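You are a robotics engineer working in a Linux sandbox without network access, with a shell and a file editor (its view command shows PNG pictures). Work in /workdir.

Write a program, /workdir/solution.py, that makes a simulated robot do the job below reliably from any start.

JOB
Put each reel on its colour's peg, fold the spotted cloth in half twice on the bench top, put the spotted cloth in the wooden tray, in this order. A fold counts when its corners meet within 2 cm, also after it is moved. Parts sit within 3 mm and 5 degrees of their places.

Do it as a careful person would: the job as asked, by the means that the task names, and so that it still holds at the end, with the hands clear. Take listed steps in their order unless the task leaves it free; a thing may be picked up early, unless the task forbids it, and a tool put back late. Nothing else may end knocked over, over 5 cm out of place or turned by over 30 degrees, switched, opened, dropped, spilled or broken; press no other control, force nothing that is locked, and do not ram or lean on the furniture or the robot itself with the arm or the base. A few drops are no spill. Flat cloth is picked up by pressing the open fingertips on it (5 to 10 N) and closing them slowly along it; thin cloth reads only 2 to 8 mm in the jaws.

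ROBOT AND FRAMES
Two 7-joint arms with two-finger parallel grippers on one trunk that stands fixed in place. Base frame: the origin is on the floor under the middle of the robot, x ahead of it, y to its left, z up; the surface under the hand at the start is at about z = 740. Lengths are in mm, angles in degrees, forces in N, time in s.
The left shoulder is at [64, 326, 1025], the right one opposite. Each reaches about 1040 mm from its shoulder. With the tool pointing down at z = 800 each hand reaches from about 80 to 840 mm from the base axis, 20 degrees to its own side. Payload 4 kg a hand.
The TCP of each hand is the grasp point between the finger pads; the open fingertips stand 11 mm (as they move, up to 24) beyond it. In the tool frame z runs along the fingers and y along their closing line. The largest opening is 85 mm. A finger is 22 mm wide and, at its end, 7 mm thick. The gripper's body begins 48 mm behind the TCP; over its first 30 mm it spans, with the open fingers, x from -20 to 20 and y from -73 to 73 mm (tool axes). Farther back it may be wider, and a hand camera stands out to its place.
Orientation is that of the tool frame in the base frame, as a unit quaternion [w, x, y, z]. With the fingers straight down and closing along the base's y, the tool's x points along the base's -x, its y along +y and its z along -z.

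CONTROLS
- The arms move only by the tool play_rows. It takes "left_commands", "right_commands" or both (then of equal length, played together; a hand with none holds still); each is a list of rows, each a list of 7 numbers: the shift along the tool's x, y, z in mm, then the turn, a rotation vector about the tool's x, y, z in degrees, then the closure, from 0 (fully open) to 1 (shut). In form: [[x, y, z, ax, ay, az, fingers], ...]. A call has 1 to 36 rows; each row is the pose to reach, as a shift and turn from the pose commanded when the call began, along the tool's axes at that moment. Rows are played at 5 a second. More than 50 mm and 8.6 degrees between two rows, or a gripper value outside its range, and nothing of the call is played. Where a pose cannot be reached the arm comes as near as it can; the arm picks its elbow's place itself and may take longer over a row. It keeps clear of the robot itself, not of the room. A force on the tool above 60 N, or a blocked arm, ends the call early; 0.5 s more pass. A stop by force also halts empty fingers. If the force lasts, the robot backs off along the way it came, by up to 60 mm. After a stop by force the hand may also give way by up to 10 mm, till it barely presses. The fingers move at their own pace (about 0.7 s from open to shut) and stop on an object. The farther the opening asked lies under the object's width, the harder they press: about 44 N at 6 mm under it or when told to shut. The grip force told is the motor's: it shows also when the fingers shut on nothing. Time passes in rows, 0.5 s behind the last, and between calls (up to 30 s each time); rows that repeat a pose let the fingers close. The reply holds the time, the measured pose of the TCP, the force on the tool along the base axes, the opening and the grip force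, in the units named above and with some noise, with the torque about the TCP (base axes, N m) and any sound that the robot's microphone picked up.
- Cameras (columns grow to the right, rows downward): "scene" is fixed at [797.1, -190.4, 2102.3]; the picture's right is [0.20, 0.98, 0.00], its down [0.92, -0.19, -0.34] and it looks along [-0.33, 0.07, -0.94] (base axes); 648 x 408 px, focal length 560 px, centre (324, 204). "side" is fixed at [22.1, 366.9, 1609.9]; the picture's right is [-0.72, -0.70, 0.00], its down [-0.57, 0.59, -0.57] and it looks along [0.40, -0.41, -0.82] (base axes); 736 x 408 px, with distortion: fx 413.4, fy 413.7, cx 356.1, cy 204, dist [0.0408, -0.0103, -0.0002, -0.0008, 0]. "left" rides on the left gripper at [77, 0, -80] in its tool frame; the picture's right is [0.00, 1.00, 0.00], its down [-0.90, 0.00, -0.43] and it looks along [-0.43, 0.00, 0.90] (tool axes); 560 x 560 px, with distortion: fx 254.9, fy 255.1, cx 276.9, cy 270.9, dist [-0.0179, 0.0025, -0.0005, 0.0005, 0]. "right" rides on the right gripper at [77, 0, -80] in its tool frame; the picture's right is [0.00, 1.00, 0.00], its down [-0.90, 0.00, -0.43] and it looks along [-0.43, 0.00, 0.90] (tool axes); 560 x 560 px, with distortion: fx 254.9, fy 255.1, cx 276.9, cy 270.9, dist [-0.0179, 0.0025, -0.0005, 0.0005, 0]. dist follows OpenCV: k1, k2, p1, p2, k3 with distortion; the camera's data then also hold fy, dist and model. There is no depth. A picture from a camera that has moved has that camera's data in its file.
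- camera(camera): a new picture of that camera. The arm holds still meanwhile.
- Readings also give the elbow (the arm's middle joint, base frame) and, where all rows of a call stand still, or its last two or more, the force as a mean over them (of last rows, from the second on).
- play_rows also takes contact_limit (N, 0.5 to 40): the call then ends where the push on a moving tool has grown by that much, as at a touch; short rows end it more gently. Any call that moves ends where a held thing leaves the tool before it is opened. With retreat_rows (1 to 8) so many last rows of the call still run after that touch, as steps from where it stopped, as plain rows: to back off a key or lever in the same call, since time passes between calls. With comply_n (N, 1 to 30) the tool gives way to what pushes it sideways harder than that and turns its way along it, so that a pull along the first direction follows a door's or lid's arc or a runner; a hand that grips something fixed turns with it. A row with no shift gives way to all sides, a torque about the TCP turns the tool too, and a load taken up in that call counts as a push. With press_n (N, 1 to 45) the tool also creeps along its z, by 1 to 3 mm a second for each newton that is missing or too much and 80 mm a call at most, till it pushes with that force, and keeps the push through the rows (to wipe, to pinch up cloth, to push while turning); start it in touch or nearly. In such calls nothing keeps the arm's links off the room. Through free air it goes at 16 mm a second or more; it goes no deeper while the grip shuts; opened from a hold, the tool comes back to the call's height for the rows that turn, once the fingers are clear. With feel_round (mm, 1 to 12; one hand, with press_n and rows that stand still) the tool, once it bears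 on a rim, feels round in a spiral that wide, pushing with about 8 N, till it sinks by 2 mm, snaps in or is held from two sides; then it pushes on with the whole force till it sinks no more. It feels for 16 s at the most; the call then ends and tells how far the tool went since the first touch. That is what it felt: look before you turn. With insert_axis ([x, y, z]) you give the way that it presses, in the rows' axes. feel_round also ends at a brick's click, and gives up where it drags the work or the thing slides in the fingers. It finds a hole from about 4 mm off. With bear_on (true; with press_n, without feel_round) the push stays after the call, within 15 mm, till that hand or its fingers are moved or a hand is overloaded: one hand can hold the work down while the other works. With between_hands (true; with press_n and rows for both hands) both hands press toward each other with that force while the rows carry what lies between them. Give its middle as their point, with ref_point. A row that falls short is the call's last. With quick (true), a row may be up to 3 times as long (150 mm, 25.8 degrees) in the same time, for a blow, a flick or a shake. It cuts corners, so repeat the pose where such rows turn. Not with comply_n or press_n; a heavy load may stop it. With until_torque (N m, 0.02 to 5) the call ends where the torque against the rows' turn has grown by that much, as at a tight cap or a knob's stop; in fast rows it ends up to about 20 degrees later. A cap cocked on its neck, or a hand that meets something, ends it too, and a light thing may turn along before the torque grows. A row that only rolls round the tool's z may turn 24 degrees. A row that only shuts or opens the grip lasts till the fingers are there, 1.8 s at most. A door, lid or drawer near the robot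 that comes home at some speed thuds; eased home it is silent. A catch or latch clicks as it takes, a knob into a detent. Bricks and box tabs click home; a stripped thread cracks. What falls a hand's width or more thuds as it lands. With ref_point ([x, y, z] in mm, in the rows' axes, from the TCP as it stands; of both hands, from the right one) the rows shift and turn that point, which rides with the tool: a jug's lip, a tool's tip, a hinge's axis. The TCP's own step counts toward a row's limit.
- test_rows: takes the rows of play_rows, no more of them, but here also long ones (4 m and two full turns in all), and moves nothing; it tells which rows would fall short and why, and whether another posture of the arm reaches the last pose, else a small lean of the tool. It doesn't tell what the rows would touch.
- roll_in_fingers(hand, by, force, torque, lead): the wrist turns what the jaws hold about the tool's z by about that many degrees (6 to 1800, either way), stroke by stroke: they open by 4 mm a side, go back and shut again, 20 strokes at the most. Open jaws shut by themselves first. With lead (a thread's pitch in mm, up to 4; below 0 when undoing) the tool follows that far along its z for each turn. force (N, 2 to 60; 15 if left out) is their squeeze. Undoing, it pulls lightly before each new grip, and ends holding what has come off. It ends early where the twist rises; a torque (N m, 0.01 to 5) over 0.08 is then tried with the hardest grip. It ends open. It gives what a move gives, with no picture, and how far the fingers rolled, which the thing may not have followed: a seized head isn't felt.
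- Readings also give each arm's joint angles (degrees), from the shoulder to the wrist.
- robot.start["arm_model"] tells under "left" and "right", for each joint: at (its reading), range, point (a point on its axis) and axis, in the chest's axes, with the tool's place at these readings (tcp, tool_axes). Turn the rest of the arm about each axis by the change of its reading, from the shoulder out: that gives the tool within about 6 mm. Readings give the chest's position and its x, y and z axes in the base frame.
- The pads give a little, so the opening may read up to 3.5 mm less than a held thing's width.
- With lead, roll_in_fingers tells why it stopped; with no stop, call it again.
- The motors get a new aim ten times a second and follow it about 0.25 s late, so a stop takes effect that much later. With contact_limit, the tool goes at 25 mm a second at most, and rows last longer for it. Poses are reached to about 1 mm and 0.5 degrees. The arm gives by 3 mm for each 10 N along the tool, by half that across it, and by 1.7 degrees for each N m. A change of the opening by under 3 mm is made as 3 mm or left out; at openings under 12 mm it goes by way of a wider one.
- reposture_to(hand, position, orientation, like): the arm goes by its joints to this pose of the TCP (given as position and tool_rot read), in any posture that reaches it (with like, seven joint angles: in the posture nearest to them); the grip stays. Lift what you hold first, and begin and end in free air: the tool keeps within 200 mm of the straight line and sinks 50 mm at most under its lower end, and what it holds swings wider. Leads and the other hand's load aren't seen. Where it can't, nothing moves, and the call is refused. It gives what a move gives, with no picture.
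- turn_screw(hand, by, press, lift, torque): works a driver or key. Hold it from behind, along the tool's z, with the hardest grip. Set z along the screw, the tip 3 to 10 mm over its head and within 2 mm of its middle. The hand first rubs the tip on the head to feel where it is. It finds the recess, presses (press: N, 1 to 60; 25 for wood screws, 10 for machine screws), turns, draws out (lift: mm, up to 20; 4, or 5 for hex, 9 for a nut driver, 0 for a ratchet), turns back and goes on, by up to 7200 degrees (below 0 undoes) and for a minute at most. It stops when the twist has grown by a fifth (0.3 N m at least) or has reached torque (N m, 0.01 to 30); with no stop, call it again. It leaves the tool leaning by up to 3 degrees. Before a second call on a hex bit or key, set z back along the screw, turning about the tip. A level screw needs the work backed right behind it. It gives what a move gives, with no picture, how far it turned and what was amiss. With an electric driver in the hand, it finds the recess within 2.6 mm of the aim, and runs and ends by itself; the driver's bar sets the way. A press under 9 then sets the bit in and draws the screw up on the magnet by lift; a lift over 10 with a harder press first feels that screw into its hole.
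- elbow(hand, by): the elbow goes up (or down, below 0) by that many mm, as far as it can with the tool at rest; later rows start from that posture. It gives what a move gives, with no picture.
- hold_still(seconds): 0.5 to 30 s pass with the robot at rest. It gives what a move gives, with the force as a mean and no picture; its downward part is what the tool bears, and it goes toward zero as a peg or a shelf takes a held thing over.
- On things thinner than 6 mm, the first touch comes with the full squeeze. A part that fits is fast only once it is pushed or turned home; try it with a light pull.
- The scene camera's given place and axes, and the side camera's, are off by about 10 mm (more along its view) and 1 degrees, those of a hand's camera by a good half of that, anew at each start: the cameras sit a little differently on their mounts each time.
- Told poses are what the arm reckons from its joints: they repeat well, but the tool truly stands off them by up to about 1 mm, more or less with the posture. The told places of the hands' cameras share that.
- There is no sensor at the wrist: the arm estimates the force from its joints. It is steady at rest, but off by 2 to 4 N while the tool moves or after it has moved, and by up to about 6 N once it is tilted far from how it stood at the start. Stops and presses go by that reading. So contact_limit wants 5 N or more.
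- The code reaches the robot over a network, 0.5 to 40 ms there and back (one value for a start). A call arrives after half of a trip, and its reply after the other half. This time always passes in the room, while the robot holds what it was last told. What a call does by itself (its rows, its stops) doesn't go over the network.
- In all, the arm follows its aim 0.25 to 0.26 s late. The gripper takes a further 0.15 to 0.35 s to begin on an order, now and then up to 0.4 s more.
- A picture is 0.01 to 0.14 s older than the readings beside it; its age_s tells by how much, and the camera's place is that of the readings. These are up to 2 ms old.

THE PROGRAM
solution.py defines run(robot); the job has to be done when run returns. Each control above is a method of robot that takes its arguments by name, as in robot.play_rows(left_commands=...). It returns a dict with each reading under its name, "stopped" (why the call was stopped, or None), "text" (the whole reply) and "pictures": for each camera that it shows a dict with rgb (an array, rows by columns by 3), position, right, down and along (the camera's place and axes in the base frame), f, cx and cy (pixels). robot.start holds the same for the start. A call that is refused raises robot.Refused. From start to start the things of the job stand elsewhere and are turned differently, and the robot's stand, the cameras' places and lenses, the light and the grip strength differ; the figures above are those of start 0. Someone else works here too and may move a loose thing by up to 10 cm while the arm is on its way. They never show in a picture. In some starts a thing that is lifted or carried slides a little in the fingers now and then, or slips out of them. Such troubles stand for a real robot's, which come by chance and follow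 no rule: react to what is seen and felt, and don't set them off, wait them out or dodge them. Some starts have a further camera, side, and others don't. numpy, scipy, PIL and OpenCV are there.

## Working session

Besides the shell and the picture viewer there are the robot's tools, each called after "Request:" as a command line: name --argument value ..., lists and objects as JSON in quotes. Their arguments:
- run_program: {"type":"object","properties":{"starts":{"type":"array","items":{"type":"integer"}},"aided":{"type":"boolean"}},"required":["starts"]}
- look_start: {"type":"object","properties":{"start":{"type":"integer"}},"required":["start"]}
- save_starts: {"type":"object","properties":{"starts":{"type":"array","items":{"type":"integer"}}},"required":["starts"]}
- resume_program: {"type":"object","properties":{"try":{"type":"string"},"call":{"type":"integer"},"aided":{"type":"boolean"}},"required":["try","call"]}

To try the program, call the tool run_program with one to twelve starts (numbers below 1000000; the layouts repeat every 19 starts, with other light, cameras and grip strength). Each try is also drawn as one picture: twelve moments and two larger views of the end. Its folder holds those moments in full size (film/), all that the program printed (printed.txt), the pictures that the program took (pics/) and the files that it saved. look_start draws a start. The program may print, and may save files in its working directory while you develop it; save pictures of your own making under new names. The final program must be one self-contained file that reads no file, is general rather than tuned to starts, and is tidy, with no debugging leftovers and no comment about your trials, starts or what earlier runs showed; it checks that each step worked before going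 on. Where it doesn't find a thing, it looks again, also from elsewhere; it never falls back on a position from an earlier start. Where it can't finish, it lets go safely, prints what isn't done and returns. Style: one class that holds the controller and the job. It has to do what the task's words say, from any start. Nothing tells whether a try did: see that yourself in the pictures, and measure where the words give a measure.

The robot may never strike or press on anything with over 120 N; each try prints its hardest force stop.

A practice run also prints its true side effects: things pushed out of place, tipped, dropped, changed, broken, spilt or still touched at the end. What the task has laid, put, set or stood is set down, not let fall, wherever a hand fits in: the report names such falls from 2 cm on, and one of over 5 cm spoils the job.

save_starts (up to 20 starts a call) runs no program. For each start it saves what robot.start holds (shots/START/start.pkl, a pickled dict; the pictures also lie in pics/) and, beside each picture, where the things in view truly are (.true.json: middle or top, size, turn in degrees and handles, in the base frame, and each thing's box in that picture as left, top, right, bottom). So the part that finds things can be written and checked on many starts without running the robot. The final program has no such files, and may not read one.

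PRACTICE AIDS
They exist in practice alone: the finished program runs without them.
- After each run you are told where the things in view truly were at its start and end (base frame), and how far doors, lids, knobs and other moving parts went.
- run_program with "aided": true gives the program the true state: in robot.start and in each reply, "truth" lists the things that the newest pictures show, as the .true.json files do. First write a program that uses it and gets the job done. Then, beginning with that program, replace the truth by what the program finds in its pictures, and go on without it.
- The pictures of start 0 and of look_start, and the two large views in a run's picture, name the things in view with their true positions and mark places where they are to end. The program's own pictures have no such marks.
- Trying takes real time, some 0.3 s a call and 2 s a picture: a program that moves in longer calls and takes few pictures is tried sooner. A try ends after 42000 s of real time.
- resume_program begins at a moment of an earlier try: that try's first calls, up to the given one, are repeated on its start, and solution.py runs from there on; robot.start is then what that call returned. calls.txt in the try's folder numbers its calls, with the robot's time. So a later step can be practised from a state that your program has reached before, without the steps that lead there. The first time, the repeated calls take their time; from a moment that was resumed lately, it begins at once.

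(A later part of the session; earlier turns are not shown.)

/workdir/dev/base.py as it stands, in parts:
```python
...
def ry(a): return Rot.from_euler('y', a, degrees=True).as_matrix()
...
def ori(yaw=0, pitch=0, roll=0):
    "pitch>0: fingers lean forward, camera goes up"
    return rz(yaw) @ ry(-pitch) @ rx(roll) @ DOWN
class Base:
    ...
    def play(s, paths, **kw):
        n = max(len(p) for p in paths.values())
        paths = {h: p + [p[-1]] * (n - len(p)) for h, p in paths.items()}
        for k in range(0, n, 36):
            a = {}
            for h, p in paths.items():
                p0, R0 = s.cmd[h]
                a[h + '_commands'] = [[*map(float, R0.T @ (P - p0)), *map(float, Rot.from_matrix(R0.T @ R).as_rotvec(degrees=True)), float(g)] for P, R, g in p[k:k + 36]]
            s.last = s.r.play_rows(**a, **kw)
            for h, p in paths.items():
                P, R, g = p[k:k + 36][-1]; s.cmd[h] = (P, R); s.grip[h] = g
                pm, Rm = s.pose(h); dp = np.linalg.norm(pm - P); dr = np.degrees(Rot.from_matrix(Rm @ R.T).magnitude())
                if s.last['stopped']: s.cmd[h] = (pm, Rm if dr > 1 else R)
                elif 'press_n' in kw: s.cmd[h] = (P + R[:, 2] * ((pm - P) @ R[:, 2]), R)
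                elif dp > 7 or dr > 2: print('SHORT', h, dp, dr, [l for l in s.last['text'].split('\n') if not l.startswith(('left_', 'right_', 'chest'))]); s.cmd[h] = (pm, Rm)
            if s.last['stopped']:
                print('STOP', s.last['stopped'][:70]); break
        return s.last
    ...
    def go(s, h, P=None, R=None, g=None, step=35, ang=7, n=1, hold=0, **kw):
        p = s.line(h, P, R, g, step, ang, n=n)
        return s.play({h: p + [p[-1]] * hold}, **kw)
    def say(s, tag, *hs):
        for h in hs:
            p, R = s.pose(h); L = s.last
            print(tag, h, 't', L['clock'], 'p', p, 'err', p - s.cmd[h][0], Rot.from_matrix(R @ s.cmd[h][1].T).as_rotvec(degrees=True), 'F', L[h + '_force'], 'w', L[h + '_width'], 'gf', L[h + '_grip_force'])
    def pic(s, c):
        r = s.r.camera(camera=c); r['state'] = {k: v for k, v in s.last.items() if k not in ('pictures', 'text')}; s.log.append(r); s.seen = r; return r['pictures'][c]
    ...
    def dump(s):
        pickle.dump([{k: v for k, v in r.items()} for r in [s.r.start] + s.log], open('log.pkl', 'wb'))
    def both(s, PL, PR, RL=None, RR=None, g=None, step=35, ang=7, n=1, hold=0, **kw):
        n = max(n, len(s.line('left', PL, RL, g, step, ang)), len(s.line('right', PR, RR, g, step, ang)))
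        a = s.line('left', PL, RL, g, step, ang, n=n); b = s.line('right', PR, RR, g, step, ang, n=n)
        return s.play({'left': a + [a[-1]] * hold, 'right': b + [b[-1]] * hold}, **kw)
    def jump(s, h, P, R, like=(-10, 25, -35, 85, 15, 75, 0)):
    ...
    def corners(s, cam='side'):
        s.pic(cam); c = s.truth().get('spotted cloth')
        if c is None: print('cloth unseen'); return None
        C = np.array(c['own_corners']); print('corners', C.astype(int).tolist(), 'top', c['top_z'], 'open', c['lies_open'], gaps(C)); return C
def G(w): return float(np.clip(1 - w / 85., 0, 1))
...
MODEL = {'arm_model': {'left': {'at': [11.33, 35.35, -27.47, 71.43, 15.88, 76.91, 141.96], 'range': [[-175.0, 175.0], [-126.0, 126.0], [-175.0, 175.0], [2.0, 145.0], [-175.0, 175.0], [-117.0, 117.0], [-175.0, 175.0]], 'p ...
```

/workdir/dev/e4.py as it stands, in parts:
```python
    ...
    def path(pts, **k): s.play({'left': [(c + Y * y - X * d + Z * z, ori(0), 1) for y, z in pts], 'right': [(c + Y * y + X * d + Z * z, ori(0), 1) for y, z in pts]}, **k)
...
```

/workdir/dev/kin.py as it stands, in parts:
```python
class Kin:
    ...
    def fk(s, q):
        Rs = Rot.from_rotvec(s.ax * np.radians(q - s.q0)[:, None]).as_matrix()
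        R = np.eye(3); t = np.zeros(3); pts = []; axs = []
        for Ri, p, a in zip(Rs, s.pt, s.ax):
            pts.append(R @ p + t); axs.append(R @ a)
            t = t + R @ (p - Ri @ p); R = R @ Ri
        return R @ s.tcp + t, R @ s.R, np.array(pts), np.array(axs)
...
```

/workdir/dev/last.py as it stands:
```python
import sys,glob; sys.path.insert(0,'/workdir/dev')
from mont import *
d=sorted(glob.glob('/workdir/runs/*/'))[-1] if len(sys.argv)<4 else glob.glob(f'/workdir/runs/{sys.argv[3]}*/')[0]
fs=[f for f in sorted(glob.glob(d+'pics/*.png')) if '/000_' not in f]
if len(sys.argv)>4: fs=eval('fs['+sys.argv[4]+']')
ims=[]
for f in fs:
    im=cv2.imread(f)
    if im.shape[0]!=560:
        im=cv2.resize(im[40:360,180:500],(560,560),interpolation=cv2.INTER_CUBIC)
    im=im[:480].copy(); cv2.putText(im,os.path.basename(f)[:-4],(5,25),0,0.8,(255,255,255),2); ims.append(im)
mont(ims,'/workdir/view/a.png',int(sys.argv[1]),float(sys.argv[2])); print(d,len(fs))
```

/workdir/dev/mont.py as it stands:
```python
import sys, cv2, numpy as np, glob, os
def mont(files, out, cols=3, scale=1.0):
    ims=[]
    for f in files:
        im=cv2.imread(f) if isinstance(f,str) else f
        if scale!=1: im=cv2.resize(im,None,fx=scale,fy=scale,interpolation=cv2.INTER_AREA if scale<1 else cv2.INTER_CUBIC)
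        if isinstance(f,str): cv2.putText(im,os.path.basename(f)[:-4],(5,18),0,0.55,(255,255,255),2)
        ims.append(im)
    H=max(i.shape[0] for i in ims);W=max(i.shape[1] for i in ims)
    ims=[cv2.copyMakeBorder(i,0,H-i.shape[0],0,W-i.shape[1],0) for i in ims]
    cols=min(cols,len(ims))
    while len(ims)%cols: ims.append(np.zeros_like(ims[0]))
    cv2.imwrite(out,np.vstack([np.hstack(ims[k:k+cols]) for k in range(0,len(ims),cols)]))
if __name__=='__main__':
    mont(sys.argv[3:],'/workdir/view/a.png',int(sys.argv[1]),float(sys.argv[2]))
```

View /workdir/view/a.png

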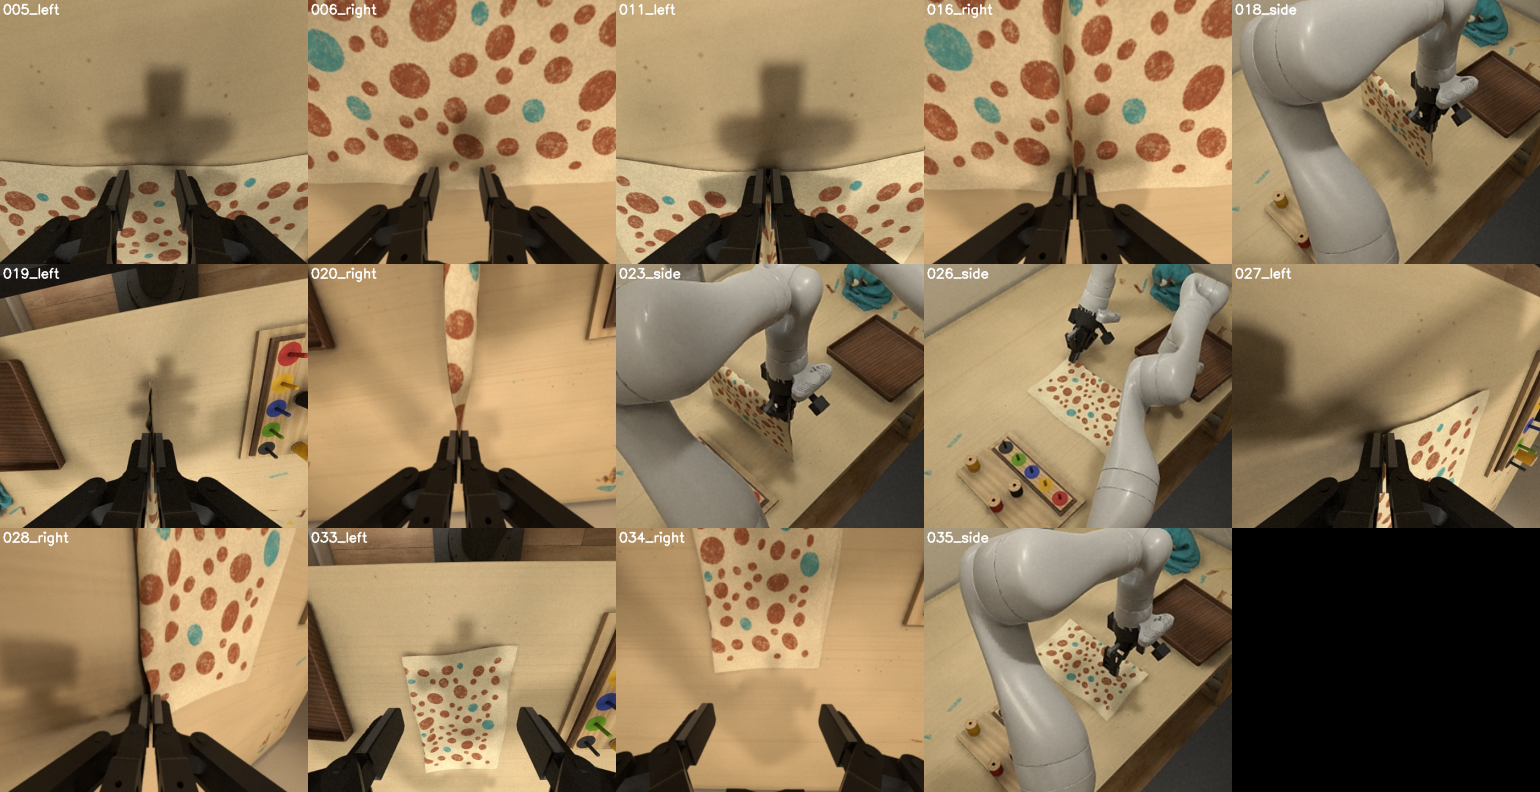

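```bash
cd /workdir; python3 - <<'E'
s=open('dev/base.py').read()
s+='''
def dense(pts, step):
    pts = np.array(pts, float); d = np.r_[0, np.cumsum(np.linalg.norm(np.diff(pts, axis=0), axis=1))]
    t = np.linspace(0, d[-1], int(np.ceil(d[-1] / step)) + 1)[1:]
    return np.array([np.interp(t, d, c) for c in pts.T]).T
def tipz(pitch): return 24 * np.cos(np.radians(pitch)) + 11 * abs(np.sin(np.radians(pitch)))
def tcp_for(P, R): 
    "TCP such that the fingertip's middle is over P and its lowest corner at P's height"
    return P - R[:, 2] * 24 + Z * 11 * abs(R[2, 0])
def pinch(s, h, T, f=7):
    s.go(h, T - Z * 8, step=3, contact_limit=5)
    s.go(h, n=2, press_n=f); s.say('press', h)
    s.go(h, g=1, n=5, hold=2, press_n=f)
    if s.last['stopped']: s.go(h, g=1, hold=2)
    s.say('shut', h); s.pic(h)
'''
open('dev/base.py','w').write(s)
E
cat > dev/e5.py <<'E'
def run(robot):
    s = Base(robot); X = np.array([1., 0, 0]); Y = np.array([0, 1., 0])
    PL, PR = s.cmd['left'][0], s.cmd['right'][0]
    s.both(None, None, g=G(16), n=2, hold=2)
    s.both(PL - Y * 15 + Z * 40, PR - Y * 15 + Z * 40, step=12)
    s.both(PL + Y * 100 + Z * 130, PR + Y * 60 + Z * 130, g=0); s.pic('left'); s.pic('right'); C = s.corners('scene')
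    x = C[:, 0].mean()
    RL, RR = ori(270, 18), ori(-270, 18)
    A = np.array([x, C[:, 1].mean() - 18, 740]); B = np.array([x, PL[1] - 16 + 16, 740])
    TL, TR = tcp_for(A, RL), tcp_for(B, RR)
    s.go('right', [560, -400, 950]); s.jump('left', TL + Z * 150 + Y * 80, RL); s.jump('right', TR + Z * 150 - Y * 80, RR)
    s.both(TL + Z * 20, TR + Z * 20, g=G(40), hold=2); s.say('above', 'left', 'right'); s.pic('left'); s.pic('right')
    pinch(s, 'left', TL); pinch(s, 'right', TR)
    s.both(TL + Z * 155, TR + Z * 155, step=15, hold=3); s.corners('scene'); s.pic('left'); s.pic('right'); s.pic('side')
    s.both(TL + Z * 155 + X * 120 + Y * 60, TR + Z * 155 + X * 120 + Y * 60, step=25, hold=3)
    p = dense([(120, 155), (110, 146), (-50, 122), (-90, 100), (-180, 8)], 18)
    s.play({'left': [(TL + X * a + Z * b + Y * 60, RL, 1) for a, b in p], 'right': [(TR + X * a + Z * b + Y * 60, RR, 1) for a, b in p]}); s.corners('scene'); s.pic('left'); s.pic('right')
    PL, PR = s.cmd['left'][0], s.cmd['right'][0]
    s.both(None, None, g=G(20), n=2, hold=2)
    s.both(PL - X * 15 + Z * 40, PR - X * 15 + Z * 40, step=12)
    s.both(PL + X * 100 + Z * 130 + Y * 60, PR + X * 60 + Z * 130, g=0); s.pic('left'); s.pic('right'); C = s.corners('scene')
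    s.go('right', [560, -400, 950])
    s.jump('left', np.array([500, 100, 900.]), ori(0)); s.jump('right', np.array([500, -150, 930.]), ori(90, 55)); s.pic('right')
    s.dump()
E
cat dev/base.py dev/kin.py dev/e5.py > solution.py
```

```text
(no output)
```

Request:
resume_program --try "runs/009_start0" --call 19 --aided true

```text
start 0: the program ran to its end; ended at 140 s after 40 calls; force stops 0; side effects: none; picture: runs/010_start0/film.png
truly, at the start (base frame, mm): red waxed thread reel middle [431.0, 271.0, 769.0], turned -25.0 degrees; yellow waxed thread reel middle [553.0, 245.0, 769.0], turned -90.0 degrees; blue waxed thread reel middle [354.0, 322.0, 754.0], turned 174.0 degrees; green waxed thread reel middle [299.0, 238.0, 769.0], turned -101.0 degrees; black waxed thread reel middle [426.0, 216.0, 769.0], turned -104.0 degrees; spotted cloth middle [501.0, -94.0, 741.0], its own corners [[370.0, 112.0, 741.0], [327.0, -248.0, 741.0], [624.0, -292.0, 741.0], [667.0, 68.0, 742.0]], 100% lying open; bench top top [635.0, -155.0, 740.0], turned -90.0 degrees; sewing tray top [391.0, -423.0, 745.0], turned -95.0 degrees; reel board middle [435.0, 200.0, 747.0], turned -90.0 degrees; reel stand middle [435.0, 160.0, 771.0], turned -90.0 degrees; wooden tray middle [391.0, -423.0, 752.0], turned -95.0 degrees
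truly, at the end (base frame, mm): red waxed thread reel middle [431.0, 271.0, 769.0], turned -25.0 degrees; yellow waxed thread reel middle [553.0, 245.0, 769.0], turned -90.0 degrees; blue waxed thread reel middle [354.0, 322.0, 754.0], turned 174.0 degrees; green waxed thread reel middle [299.0, 238.0, 769.0], turned -101.0 degrees; black waxed thread reel middle [426.0, 216.0, 769.0], turned -104.0 degrees; spotted cloth middle [376.0, -105.0, 744.0], its own corners [[431.0, -13.0, 741.0], [444.0, -28.0, 741.0], [453.0, -14.0, 742.0], [444.0, -13.0, 746.0]], 28% lying open; bench top top [635.0, -155.0, 740.0], turned -90.0 degrees; sewing tray top [391.0, -423.0, 745.0], turned -95.0 degrees; reel stand middle [435.0, 160.0, 771.0], turned -90.0 degrees; reel board middle [435.0, 200.0, 747.0], turned -90.0 degrees; wooden tray middle [391.0, -423.0, 752.0], turned -95.0 degrees
corners [[342, -84, 743], [350, -90, 741], [650, -87, 741], [643, -87, 744]] top 753.0 open 0.53 [ 10. 308. 300. 301. 293.   8.]
jump left [  10.2   38.4  -33.    86.4    6.9   49.4 -129.3] [9.4, 38.9, -34.6, 86.3, 8.3, 49.6, -130.5] None
jump right [-30.2  30.2 -24.7  98.1  -6.7  56.9 -78. ] [-28.8, 30.0, -22.4, 97.9, -8.2, 57.3, -76.3] None
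above left t 87.9 p [496.3 -97.2 786.2] err [ 0.1  0.4 -0. ] [-0.2 -0.1 -0.1] F [0.4, -1.1, -0.5] w 40.0 gf 0.1
above right t 87.9 p [ 495.6 -257.8  786.2] err [-0.6 -0.3 -0. ] [-0.1  0.  -0.1] F [2.8, 0.3, -0.3] w 39.6 gf 0.1
STOP stopped in row 10 (left hand): the force on the tool changed by as muc
press left t 91.3 p [497.5 -99.5 766.4] err [ 0.7 -1.   0.3] [-0.1 -0.3 -0.1] F [-0.8, 2.1, 7.8] w 40.0 gf 1.1
shut left t 94.6 p [ 498.5 -100.8  767.9] err [ 1.7 -2.6  0.8] [-0.2 -0.4  0.1] F [0.2, 1.1, 8.0] w 2.8 gf 44.0
STOP stopped in row 9 (right hand): the force on the tool changed by as muc
press right t 97.9 p [ 496.1 -258.2  765. ] err [ 0.2 -0.  -0. ] [-0.2  0.1 -0.1] F [-0.4, -0.7, 7.5] w 40.0 gf 0.8
shut right t 105.8 p [ 495.2 -257.5  766.7] err [-0.7  1.1  0.4] [-0.1  0.  -0.2] F [-3.0, 1.1, 9.0] w 2.8 gf 44.2
corners [[484, -75, 769], [497, -88, 761], [497, -73, 762], [548, -87, 784]] top 912.0 open 0.1 [20. 15. 15. 67. 56. 57.]
corners [[430, -13, 741], [443, -27, 741], [451, -13, 742], [441, -13, 746]] top 766.0 open 0.26 [19. 21. 16. 12. 15. 11.]
corners [[431, -13, 741], [444, -28, 741], [453, -14, 742], [444, -13, 746]] top 768.0 open 0.28 [20. 22. 17. 14. 16. 10.]
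jump left [  2.2  40.6 -43.2  87.8  29.9  63.5 127.9] [1.6, 41.2, -44.5, 87.6, 30.8, 64.1, 127.3] None
jump right [-34.9  44.9 -39.5 104.3 -38.3  49.5 -58. ] [-34.7, 44.9, -39.2, 104.2, -38.3, 49.7, -58.0] None
```

```bash
cd /workdir; python3 dev/last.py 5 0.55; head -c 1200 runs/010*/printed.txt
```

```text
/workdir/runs/010_start0/ 18
corners [[342, -84, 743], [350, -90, 741], [650, -87, 741], [643, -87, 744]] top 753.0 open 0.53 [ 10. 308. 300. 301. 293.   8.]
jump left [  10.2   38.4  -33.    86.4    6.9   49.4 -129.3] [9.4, 38.9, -34.6, 86.3, 8.3, 49.6, -130.5] None
jump right [-30.2  30.2 -24.7  98.1  -6.7  56.9 -78. ] [-28.8, 30.0, -22.4, 97.9, -8.2, 57.3, -76.3] None
above left t 87.9 p [496.3 -97.2 786.2] err [ 0.1  0.4 -0. ] [-0.2 -0.1 -0.1] F [0.4, -1.1, -0.5] w 40.0 gf 0.1
above right t 87.9 p [ 495.6 -257.8  786.2] err [-0.6 -0.3 -0. ] [-0.1  0.  -0.1] F [2.8, 0.3, -0.3] w 39.6 gf 0.1
STOP stopped in row 10 (left hand): the force on the tool changed by as muc
press left t 91.3 p [497.5 -99.5 766.4] err [ 0.7 -1.   0.3] [-0.1 -0.3 -0.1] F [-0.8, 2.1, 7.8] w 40.0 gf 1.1
shut left t 94.6 p [ 498.5 -100.8  767.9] err [ 1.7 -2.6  0.8] [-0.2 -0.4  0.1] F [0.2, 1.1, 8.0] w 2.8 gf 44.0
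STOP stopped in row 9 (right hand): the force on the tool changed by as muc
press right t 97.9 p [ 496.1 -258.2  765. ] err [ 0.2 -0.  -0. ] [-0.2  0.1 -0.1] F [-0.4, -0.7, 7.5] w 40.0 gf 0.8
shut right t 105.8 p [ 495.2 -257.5  766.7] err [-0.7  1.1  0.4] [-0.1  0.  -0.2] F [-3.0, 1.1, 9.0] w 2.8 gf 44.2
corners [[484, -75, 76
```

View /workdir/view/a.png

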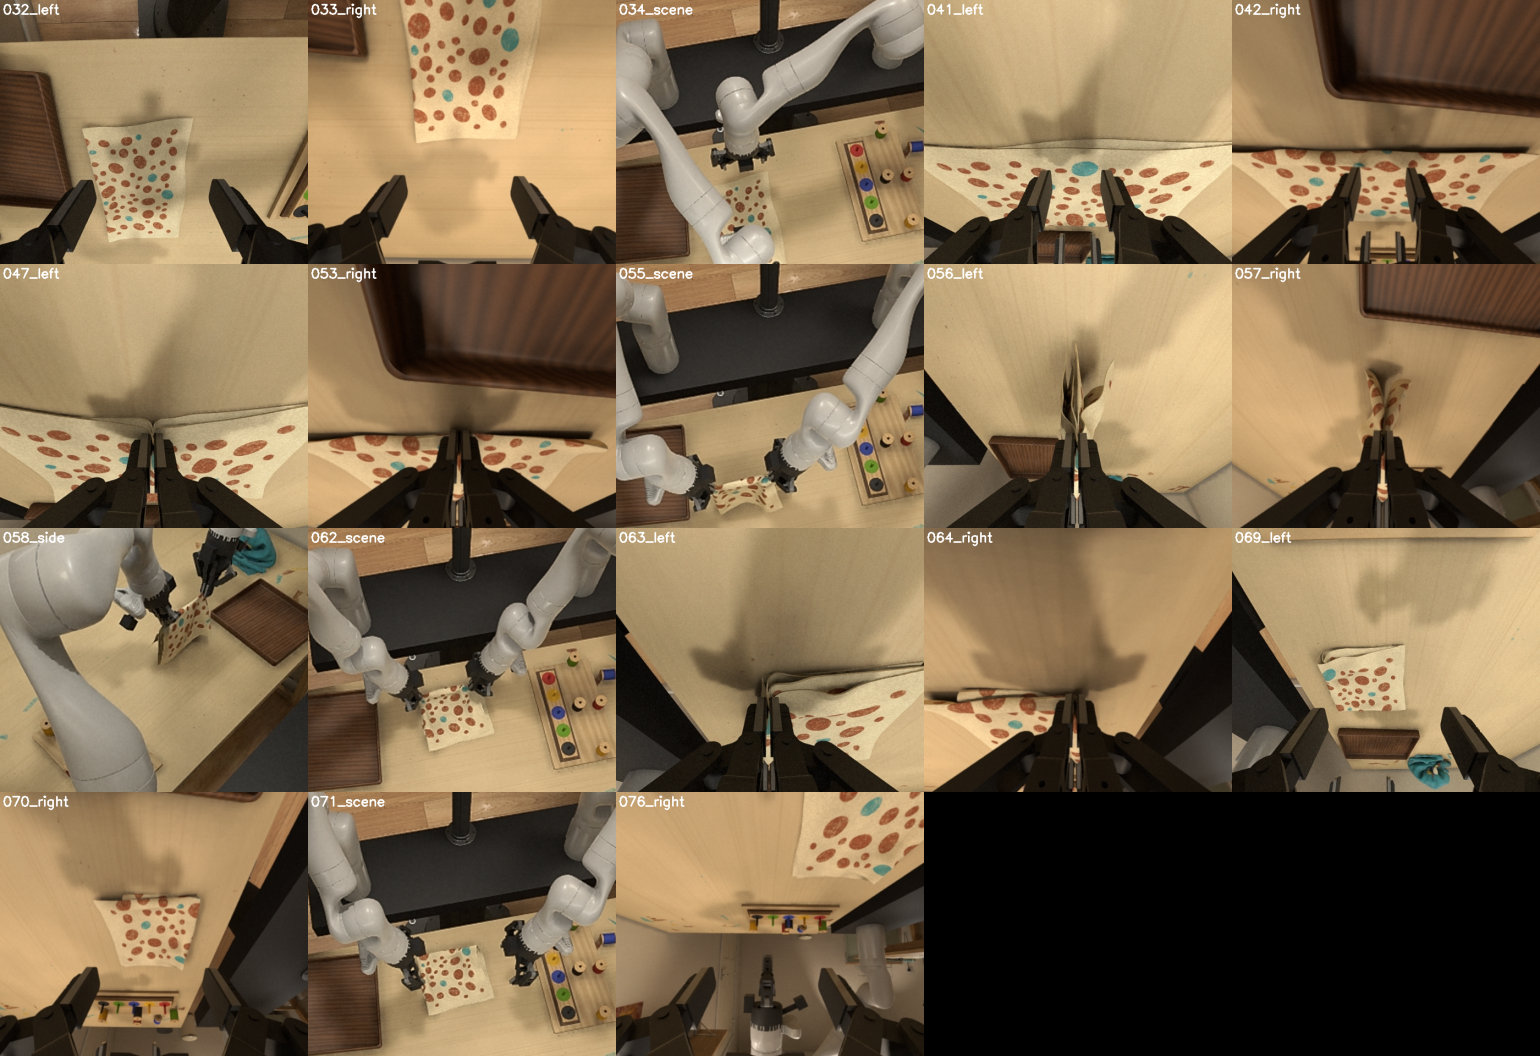

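```bash
cd /workdir/runs/010_start0/pics; python3 - <<'E'
import sys; sys.path.insert(0,'/workdir/dev')
from mont import *
def cr(f,x,y,w): return cv2.resize(cv2.imread(f+'.png')[y:y+w,x:x+w],(500,500),interpolation=cv2.INTER_CUBIC)
mont([cr('056_left',160,110,240),cr('057_right',160,110,240),cr('063_left',240,150,320),cr('069_left',120,160,240),cr('070_right',150,140,240),cr('076_right',170,270,240)],'/workdir/view/a.png',3)
E
cat 076_right.json
```

```text
{"position": [499.1, -259.0, 913.0], "right": [-1.0, -0.0047, 0.0036], "down": [0.0027, 0.1669, 0.986], "along": [-0.0053, 0.986, -0.1669], "f": 254.9, "cx": 276.9, "cy": 270.9, "fy": 255.1, "dist": [-0.0179, 0.0025, -0.0005, 0.0005, 0], "model": "radial", "age_s": 0.077}
```

View /workdir/view/a.png

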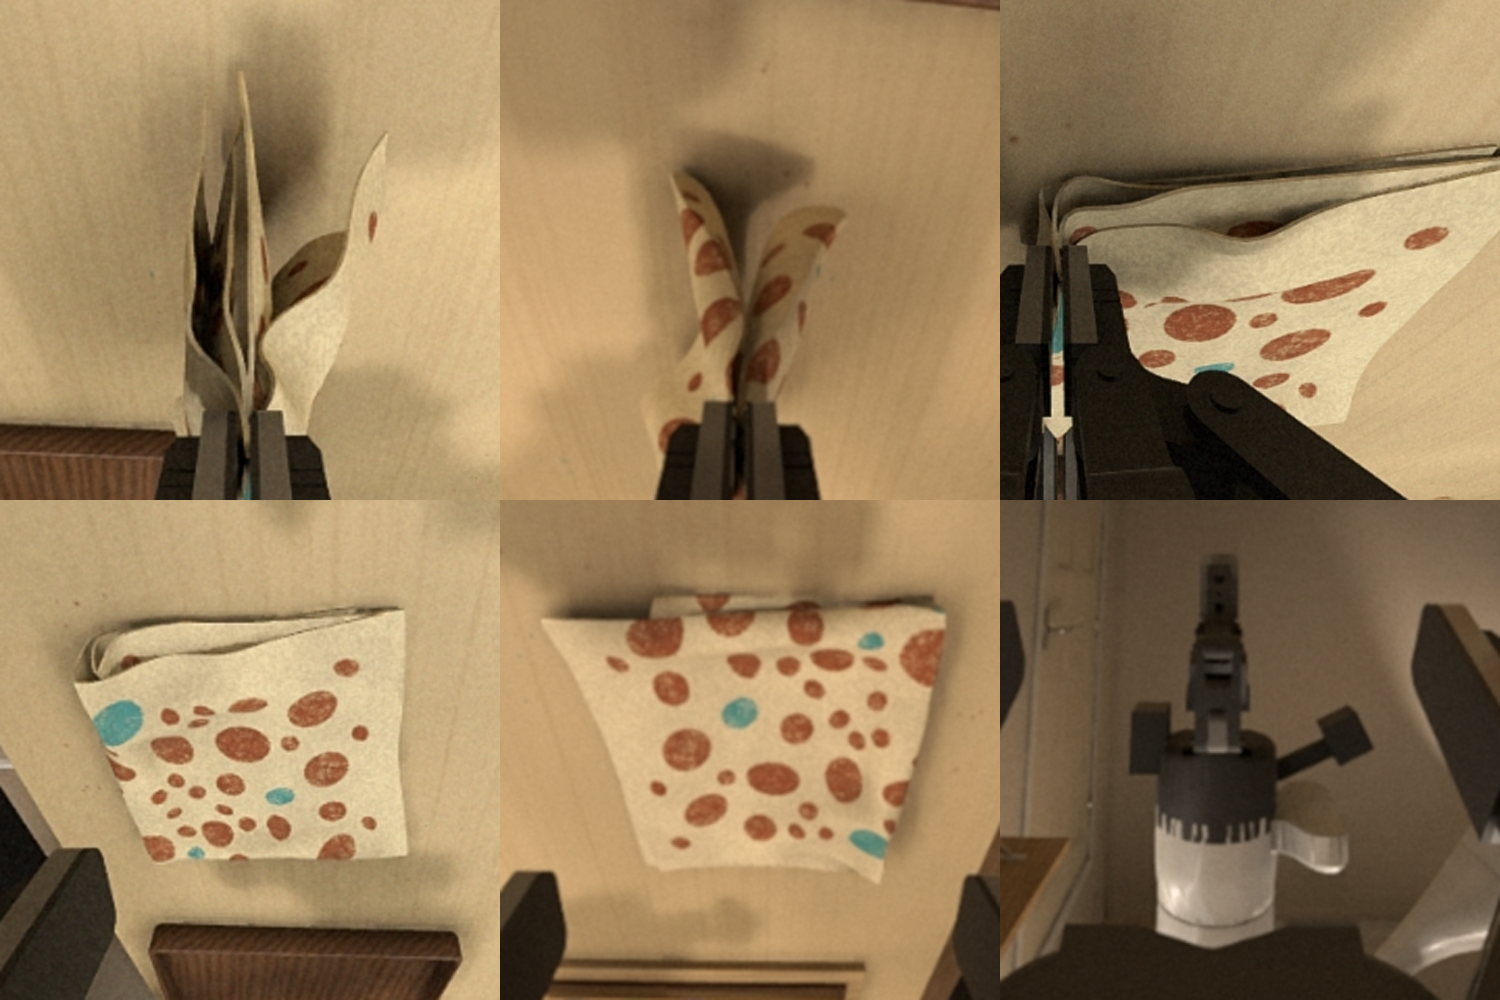

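```bash
cd /workdir; head -30 runs/010*/calls.txt | tail -12 | tr '\n' ';'; cat > dev/e6.py <<'E'
def run(robot):
    s = Base(robot); X = np.array([1., 0, 0]); Y = np.array([0, 1., 0])
    C = s.corners('scene')
    RL, RR = ori(270, 15), ori(-270, 15)
    W = 32
    A = np.array([646 - 11, -87 - 14, 740.]); B = np.array([646 - 11, -262 + 16, 740.])
    TL, TR = tcp_for(A, RL), tcp_for(B, RR)
    s.go('right', [560, -400, 950]); s.jump('left', TL + Z * 100 + Y * 80, RL); s.jump('right', TR + Z * 100 - Y * 80, RR)
    s.both(TL + Z * 22, TR + Z * 22, g=G(W), hold=2); s.say('above', 'left', 'right'); s.pic('left'); s.pic('right')
    pinch(s, 'left', TL); pinch(s, 'right', TR); C = s.corners('scene')
    L = A[0] - C[:2, 0].mean()
    def at(a, b, roll=0):
        Q = ry(roll)
        return (A - X * a + Z * b - Q @ RL[:, 2] * 24 + Z * 3, Q @ RL, 1), (B - X * a + Z * b - Q @ RR[:, 2] * 24 + Z * 3, Q @ RR, 1)
    def path(pts):
        p = [at(*k) for k in pts]; s.play({'left': [k[0] for k in p], 'right': [k[1] for k in p]})
    path(dense([(0, 0, 0), (8, 20, 0), (L * .4, 105, 0), (L * .55, 110, 0), (L - 70, 70, -10)], 15)); C = s.corners('scene'); s.pic('left'); s.pic('right')
    path(dense([(L - 70, 70, -10), (L - 25, 25, -22), (L - 18, 12, -25)], 12)); s.corners('scene'); s.pic('left'); s.pic('right')
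    s.both(None, None, g=G(30), n=3, hold=2); s.corners('scene'); s.pic('left'); s.pic('right')
    PL, PR = s.cmd['left'][0], s.cmd['right'][0]
    s.both(PL - X * 45, PR - X * 45, step=8); s.corners('scene'); s.pic('left'); s.pic('right')
    s.both(PL - X * 50 + Z * 50, PR - X * 50 + Z * 50)
    s.both(PL + X * 70 + Z * 100 + Y * 10, PR + X * 70 + Z * 100 - Y * 10, RL, RR, g=0); s.pic('left'); s.pic('right'); C = s.corners('scene')
    s.dump()
E
cat dev/base.py dev/kin.py dev/e6.py > solution.py; sed -i "s/^fs=\[f for f in sorted(glob.glob(d+'pics\/\*.png')) if '\/000_' not in f\]/fs=[f for f in sorted(glob.glob(d+'pics\/*.png')) if '\/000_' not in f and 'scene' not in f]/" dev/last.py
```

```text
19 52.1 s play_rows;20 54.4 s play_rows;21 55.8 s play_rows;22 57.3 s play_rows;23 57.3 s camera;24 57.3 s camera;25 57.4 s camera;26 60.0 s play_rows;27 72.3 s reposture_to;28 86.0 s reposture_to;29 87.9 s play_rows;30 87.9 s camera;
```

Request:
resume_program --try "runs/010_start0" --call 22 --aided true

```text
start 0: the program ran to its end; ended at 117 s after 37 calls; force stops 0; side effects: none; picture: runs/011_start0/film.png
truly, at the start (base frame, mm): red waxed thread reel middle [431.0, 271.0, 769.0], turned -25.0 degrees; yellow waxed thread reel middle [553.0, 245.0, 769.0], turned -90.0 degrees; blue waxed thread reel middle [354.0, 322.0, 754.0], turned 174.0 degrees; green waxed thread reel middle [299.0, 238.0, 769.0], turned -101.0 degrees; black waxed thread reel middle [426.0, 216.0, 769.0], turned -104.0 degrees; spotted cloth middle [501.0, -94.0, 741.0], its own corners [[370.0, 112.0, 741.0], [327.0, -248.0, 741.0], [624.0, -292.0, 741.0], [667.0, 68.0, 742.0]], 100% lying open; bench top top [635.0, -155.0, 740.0], turned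 -90.0 degrees; sewing tray top [391.0, -423.0, 745.0], turned -95.0 degrees; reel board middle [435.0, 200.0, 747.0], turned -90.0 degrees; reel stand middle [435.0, 160.0, 771.0], turned -90.0 degrees; wooden tray middle [391.0, -423.0, 752.0], turned -95.0 degrees
truly, at the end (base frame, mm): red waxed thread reel middle [431.0, 271.0, 769.0], turned -25.0 degrees; yellow waxed thread reel middle [553.0, 245.0, 769.0], turned -90.0 degrees; blue waxed thread reel middle [354.0, 322.0, 754.0], turned 174.0 degrees; green waxed thread reel middle [299.0, 238.0, 769.0], turned -101.0 degrees; black waxed thread reel middle [426.0, 216.0, 769.0], turned -104.0 degrees; spotted cloth middle [448.0, -184.0, 748.0], its own corners [[360.0, -91.0, 743.0], [366.0, -99.0, 741.0], [522.0, -187.0, 759.0], [516.0, -183.0, 762.0]], 26% lying open; bench top top [635.0, -155.0, 740.0], turned -90.0 degrees; sewing tray top [391.0, -423.0, 745.0], turned -95.0 degrees; wooden tray middle [391.0, -423.0, 752.0], turned -95.0 degrees; reel stand middle [435.0, 160.0, 771.0], turned -90.0 degrees; reel board middle [435.0, 200.0, 747.0], turned -90.0 degrees; teal t-shirt middle [629.0, -646.0, 772.0], its own corners (two of the hem, then the upper outer ends) [[541.0, -654.0, 742.0], [614.0, -641.0, 741.0], [674.0, -744.0, 741.0], [570.0, -570.0, 741.0]], the middle of its top edge [716.0, -669.0, 742.0], 21% lying open
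 row 5 (row 5: joint 4 at its end (1 is at the shoulder); short by 8.0 mm and 1.0 degrees)', "left joints allow a turn about the tool's z of: [360.0, -100.0]", "right joints allow a turn about the tool's z of: [160.0, -300.0]"]
SHORT right 28.096422516392906 5.930819363736162 ['clock: 110.8', 'right hand out of reach, approached as far as the arm can: row 5 (row 5: joint 4 at its end (1 is at the shoulder); short by 8.0 mm and 1.0 degrees)', "left joints allow a turn about the tool's z of: [360.0, -100.0]", "right joints allow a turn about the tool's z of: [160.0, -300.0]"]
corners [[360, -91, 743], [366, -99, 741], [523, -191, 758], [517, -186, 762]] top 786.0 open 0.26 [ 10. 192. 183. 184. 176.   9.]
corners [[360, -91, 743], [366, -99, 741], [522, -187, 759], [516, -183, 762]] top 774.0 open 0.26 [ 10. 189. 180. 182. 173.   8.]
SHORT left 37.30335105590377 0.0 ['clock: 114.0', 'right hand out of reach, approached as far as the arm can: row 1 (row 1: joint 4 at its end (1 is at the shoulder); short by 6.0 mm and 0.0 degrees)', "left joints allow a turn about the tool's z of: [360.0, -100.0]", "right joints allow a turn about the tool's z of: [160.0, -300.0]"]
SHORT right 43.50597660092232 0.0809833065147478 ['clock: 114.0', 'right hand out of reach, approached as far as the arm can: row 1 (row 1: joint 4 at its end (1 is at the shoulder); short by 6.0 mm and 0.0 degrees)', "left joints allow a turn about the tool's z of: [360.0, -100.0]", "right joints allow a turn about the tool's z of: [160.0, -300.0]"]
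corners [[360, -91, 743], [366, -99, 741], [522, -187, 759], [516, -183, 762]] top 774.0 open 0.26 [ 10. 189. 180. 182. 173.   8.]
SHORT left 32.6635882903272 0.16071649034496133 ['clock: 114.9', 'right hand out of reach, approached as far as the arm can: row 1 (row 1: joint 4 at its end (1 is at the shoulder); short by 32.0 mm and 0.0 degrees)', "left joints allow a turn about the tool's z of: [360.0, -90.0]", "right joints allow a turn about the tool's z of: [160.0, -290.0]"]
SHORT right 66.69557706474993 0.0809833065147478 ['clock: 114.9', 'right hand out of reach, approached as far as the arm can: row 1 (row 1: joint 4 at its end (1 is at the shoulder); short by 32.0 mm and 0.0 degrees)', "left joints allow a turn about the tool's z of: [360.0, -90.0]", "right joints allow a turn about the tool's z of: [160.0, -290.0]"]
corners [[360, -91, 743], [366, -99, 741], [522, -187, 759], [516, -183, 762]] top 774.0 open 0.26 [ 10. 189. 180. 182. 173.   8.]
```

```bash
cd /workdir; python3 dev/last.py 5 0.55
```

```text
/workdir/runs/011_start0/ 14
```

View /workdir/view/a.png

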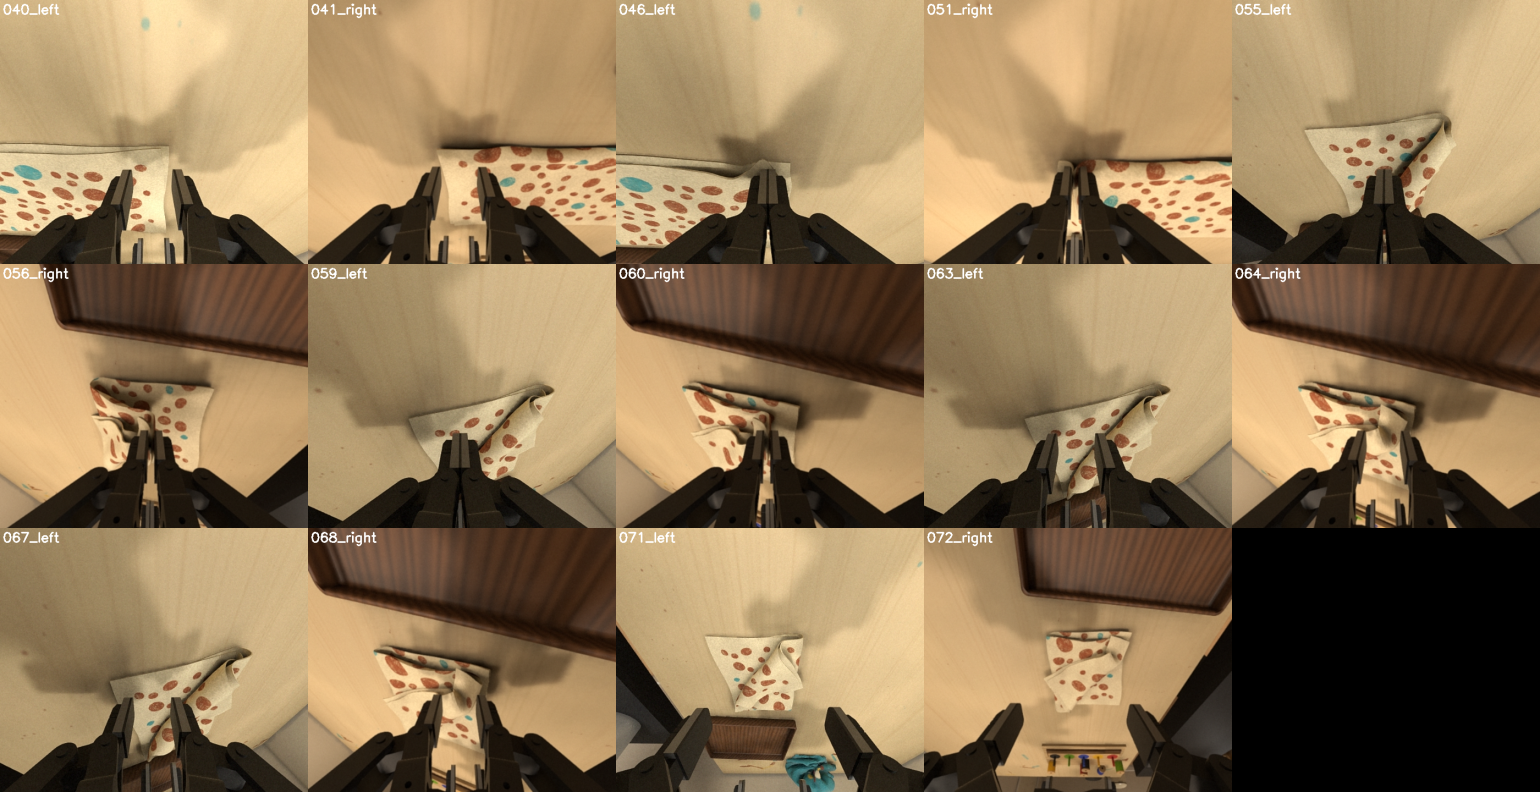

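```bash
cd /workdir; head -12 runs/011*/printed.txt | cut -c1-200; python3 - <<'E'
s=open('dev/base.py').read()
s=s.replace("print('SHORT', h, dp, dr, [l for l in s.last['text'].split('\\n') if not l.startswith(('left_', 'right_', 'chest'))])","print('SHORT', h, round(dp), round(dr), [l[:150] for l in s.last['text'].split('\\n') if 'row' in l])")
open('dev/base.py','w').write(s)
E
cat > dev/reach.py <<'E'
exec(open('/workdir/dev/base.py').read()); exec(open('/workdir/dev/kin.py').read())
K={h:Kin(MODEL,h) for h in ('left','right')}
for h in K:
    k=K[h]; print(h, np.linalg.norm(k.pt[3]-k.pt[1]), np.linalg.norm(k.pt[5]-k.pt[3]), np.linalg.norm(k.tcp-k.pt[5]))
    for q4 in (2,20,130,140,145):
        q=k.q0.copy(); q[3]=q4; _,_,pts,_=k.fk(q); print(q4,np.linalg.norm(pts[5]-pts[1]))
E
python3 dev/reach.py
```

```text
corners [[342, -84, 743], [350, -90, 741], [650, -87, 741], [643, -87, 744]] top 753.0 open 0.53 [ 10. 308. 300. 301. 293.   8.]
jump left [  13.4   56.7  -28.4   56.2   11.4   63.5 -122.9] [13.4, 56.7, -28.4, 56.1, 11.5, 63.5, -122.9] None
jump right [-20.5  49.1 -24.7  71.4   3.9  63.2 -88.1] [-19.0, 48.7, -21.3, 71.3, 0.7, 63.4, -85.8] None
above left t 86.4 p [635.2 -94.6 788. ] err [ 0.2  0.2 -0. ] [-0.1 -0.2 -0.1] F [0.3, 1.3, -0.7] w 32.0 gf 0.1
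above right t 86.4 p [ 634.7 -252.1  787.7] err [-0.3  0.1 -0.3] [-0.1  0.1  0. ] F [3.1, -0.2, -0.9] w 32.0 gf 0.0
STOP stopped in row 9 (left hand): the force on the tool changed by as much
press left t 89.6 p [636.1 -96.4 767.3] err [ 0.8 -0.9  0.2] [-0.2 -0.2  0. ] F [-0.8, 0.4, 6.3] w 32.0 gf 1.4
shut left t 92.9 p [636.7 -98.1 767.4] err [ 1.4 -2.5  0.7] [-0.  -0.4  0.1] F [-0.9, -0.9, 7.4] w 0.0 gf 36.3
STOP stopped in row 9 (right hand): the force on the tool changed by as muc
press right t 96.1 p [ 635.2 -251.7  766.9] err [0.8 0.3 0.1] [-0. -0. -0.] F [0.2, 0.5, 5.4] w 32.0 gf 0.4
shut right t 103.6 p [ 636.1 -251.   767.9] err [1.7 1.2 0.3] [-0.2 -0.3  0. ] F [1.1, 1.6, 7.7] w 5.2 gf 8.4
corners [[360, -91, 743], [366, -99, 741], [654, -91, 741], [640, -95, 742]] top 757.0 open 0.5 [ 10. 294. 288. 280. 274.  15.]
left 420.73966926180856 314.4899124766276 309.5002100161174
2 735.0382426691336
20 723.8137456585783
130 323.1481483743997
140 268.41632229876177
145 241.0960826096301
right 420.82795525094485 314.43723619174625 309.5001292407045
2 735.0327840817032
20 723.3749740323268
130 320.8782692577189
140 266.1595003326851
145 238.8804848001842
```

```bash
cd /workdir; cat > dev/e6.py <<'E'
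def run(robot):
    s = Base(robot); X = np.array([1., 0, 0]); Y = np.array([0, 1., 0])
    Q = ry(5)
    RL0, RR0 = ori(270, 12), ori(-270, 12)
    RL, RR = Q @ RL0, Q @ RR0
    print('finger heights', RL[:, 1] * 16)
    W = 30
    A = np.array([646 - 11, -87 - 15, 740.]); B = np.array([646 - 11, -262 + 16, 740.])
    TL, TR = tcp_for(A, RL), tcp_for(B, RR)
    s.both(TL + Z * 14, TR + Z * 14, RL, RR, g=G(W), hold=2); s.say('above', 'left', 'right')
    pinch(s, 'left', TL); pinch(s, 'right', TR); C = s.corners('scene')
    L = A[0] - C[:2, 0].mean()
    def at(a, b):
        return (A - X * a + Z * b - RL0[:, 2] * 24 + Z * 3, RL0, 1), (B - X * a + Z * b - RR0[:, 2] * 24 + Z * 3, RR0, 1)
    def path(pts):
        p = [at(*k) for k in pts]; s.play({'left': [k[0] for k in p], 'right': [k[1] for k in p]})
    path(dense([(0, 0), (8, 20), (L * .4, 105), (L * .55, 110), (L - 70, 70)], 15)); C = s.corners('scene'); s.pic('left'); s.pic('right')
    path(dense([(L - 70, 70), (L - 25, 25), (L - 20, 10)], 12)); s.corners('scene'); s.pic('left'); s.pic('right')
    s.both(None, None, g=G(30), n=3, hold=2); s.corners('scene'); s.pic('left'); s.pic('right')
    PL, PR = s.cmd['left'][0], s.cmd['right'][0]
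    s.both(PL - X * 45, PR - X * 45, step=8); s.corners('scene'); s.pic('left'); s.pic('right')
    s.both(PL - X * 45 + Z * 50, PR - X * 45 + Z * 50)
    s.both(PL + X * 70 + Z * 100 + Y * 10, PR + X * 70 + Z * 100 - Y * 10, RL, RR, g=0); s.pic('left'); s.pic('right'); C = s.corners('scene')
    s.dump()
E
cat dev/base.py dev/kin.py dev/e6.py > solution.py; sed -n 23,30p runs/011*/calls.txt | tr '\n' ';'
```

```text
23 57.3 s camera;24 59.2 s play_rows;25 71.2 s reposture_to;26 84.7 s reposture_to;27 86.4 s play_rows;28 86.4 s camera;29 86.4 s camera;30 88.7 s play_rows;
```

Request:
resume_program --try "runs/011_start0" --call 27 --aided true

```text
start 0: the program ran to its end; ended at 132 s after 31 calls; force stops 0; side effects: none; picture: runs/012_start0/film.png
truly, at the start (base frame, mm): red waxed thread reel middle [431.0, 271.0, 769.0], turned -25.0 degrees; yellow waxed thread reel middle [553.0, 245.0, 769.0], turned -90.0 degrees; blue waxed thread reel middle [354.0, 322.0, 754.0], turned 174.0 degrees; green waxed thread reel middle [299.0, 238.0, 769.0], turned -101.0 degrees; black waxed thread reel middle [426.0, 216.0, 769.0], turned -104.0 degrees; spotted cloth middle [501.0, -94.0, 741.0], its own corners [[370.0, 112.0, 741.0], [327.0, -248.0, 741.0], [624.0, -292.0, 741.0], [667.0, 68.0, 742.0]], 100% lying open; bench top top [635.0, -155.0, 740.0], turned -90.0 degrees; sewing tray top [391.0, -423.0, 745.0], turned -95.0 degrees; reel board middle [435.0, 200.0, 747.0], turned -90.0 degrees; reel stand middle [435.0, 160.0, 771.0], turned -90.0 degrees; wooden tray middle [391.0, -423.0, 752.0], turned -95.0 degrees
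truly, at the end (base frame, mm): red waxed thread reel middle [431.0, 271.0, 769.0], turned -25.0 degrees; yellow waxed thread reel middle [553.0, 245.0, 769.0], turned -90.0 degrees; blue waxed thread reel middle [354.0, 322.0, 754.0], turned 174.0 degrees; green waxed thread reel middle [299.0, 238.0, 769.0], turned -101.0 degrees; black waxed thread reel middle [426.0, 216.0, 769.0], turned -104.0 degrees; spotted cloth middle [472.0, -155.0, 744.0], its own corners [[359.0, -59.0, 741.0], [350.0, -90.0, 741.0], [647.0, -83.0, 741.0], [372.0, -115.0, 744.0]], 45% lying open; bench top top [635.0, -155.0, 740.0], turned -90.0 degrees; sewing tray top [391.0, -423.0, 745.0], turned -95.0 degrees; wooden tray middle [391.0, -423.0, 752.0], turned -95.0 degrees; reel stand middle [435.0, 160.0, 771.0], turned -90.0 degrees; reel board middle [435.0, 200.0, 747.0], turned -90.0 degrees; teal t-shirt middle [629.0, -646.0, 772.0], its own corners (two of the hem, then the upper outer ends) [[541.0, -654.0, 742.0], [614.0, -641.0, 741.0], [674.0, -744.0, 741.0], [570.0, -570.0, 741.0]], the middle of its top edge [716.0, -669.0, 742.0], 21% lying open
finger heights [15.9 -0.  -1.4]
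above left t 87.5 p [636.8 -97.  779.6] err [-0.2  0.  -0.1] [0.1 0.2 0.2] F [0.4, -0.2, -1.2] w 28.8 gf 0.0
above right t 87.5 p [ 637.4 -251.   780.2] err [ 0.4 -0.   0.5] [ 0.2 -0.1 -0.2] F [2.1, -0.3, -1.3] w 28.8 gf 0.0
STOP stopped in row 8 (left hand): the force on the tool changed by as much
press left t 90.5 p [638.7 -97.9 766.4] err [ 1.6 -0.2 -0.1] [ 0.1 -0.3  0.2] F [0.4, 0.3, 4.8] w 29.1 gf 1.1
shut left t 98.4 p [638.5 -99.3 767.2] err [ 1.4 -1.7  0.2] [-0.  -0.4  0.3] F [1.1, 0.1, 8.0] w 4.4 gf 5.2
STOP stopped in row 7 (right hand): the force on the tool changed by as muc
press right t 101.2 p [ 638.6 -250.4  768. ] err [ 1.6  0.1 -0.1] [ 0.2 -0.6 -0.1] F [2.5, -1.6, 6.5] w 29.1 gf 0.3
shut right t 118.5 p [ 638.  -250.   767.7] err [ 1.   0.4 -0. ] [-0.1 -0.4  0. ] F [1.7, -2.0, 6.4] w 0.0 gf 27.0
corners [[360, -59, 741], [351, -90, 741], [646, -89, 741], [638, -95, 752]] top 762.0 open 0.52 [ 32. 288. 295. 281. 287.  15.]
corners [[360, -59, 741], [351, -90, 741], [647, -83, 741], [427, -96, 819]] top 819.0 open 0.47 [ 32. 288. 296. 109. 109. 234.]
corners [[359, -59, 741], [350, -90, 741], [647, -83, 741], [377, -95, 759]] top 774.0 open 0.44 [ 32. 289. 297.  44.  33. 271.]
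corners [[359, -59, 741], [350, -90, 741], [647, -83, 741], [384, -95, 750]] top 771.0 open 0.45 [ 32. 289. 297.  45.  36. 263.]
corners [[359, -59, 741], [350, -90, 741], [647, -83, 741], [372, -115, 744]] top 771.0 open 0.45 [ 32. 289. 297.  58.  33. 277.]
corners [[359, -59, 741], [350, -90, 741], [647, -83, 741], [372, -115, 744]] top 771.0 open 0.45 [ 32. 289. 297.  58.  33. 277.]
```

```bash
cd /workdir; python3 dev/last.py 4 0.7; head -8 runs/012*/printed.txt | cut -c1-200
```

```text
/workdir/runs/012_start0/ 12
finger heights [15.9 -0.  -1.4]
above left t 87.5 p [636.8 -97.  779.6] err [-0.2  0.  -0.1] [0.1 0.2 0.2] F [0.4, -0.2, -1.2] w 28.8 gf 0.0
above right t 87.5 p [ 637.4 -251.   780.2] err [ 0.4 -0.   0.5] [ 0.2 -0.1 -0.2] F [2.1, -0.3, -1.3] w 28.8 gf 0.0
STOP stopped in row 8 (left hand): the force on the tool changed by as much
press left t 90.5 p [638.7 -97.9 766.4] err [ 1.6 -0.2 -0.1] [ 0.1 -0.3  0.2] F [0.4, 0.3, 4.8] w 29.1 gf 1.1
shut left t 98.4 p [638.5 -99.3 767.2] err [ 1.4 -1.7  0.2] [-0.  -0.4  0.3] F [1.1, 0.1, 8.0] w 4.4 gf 5.2
STOP stopped in row 7 (right hand): the force on the tool changed by as muc
press right t 101.2 p [ 638.6 -250.4  768. ] err [ 1.6  0.1 -0.1] [ 0.2 -0.6 -0.1] F [2.5, -1.6, 6.5] w 29.1 gf 0.3
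```

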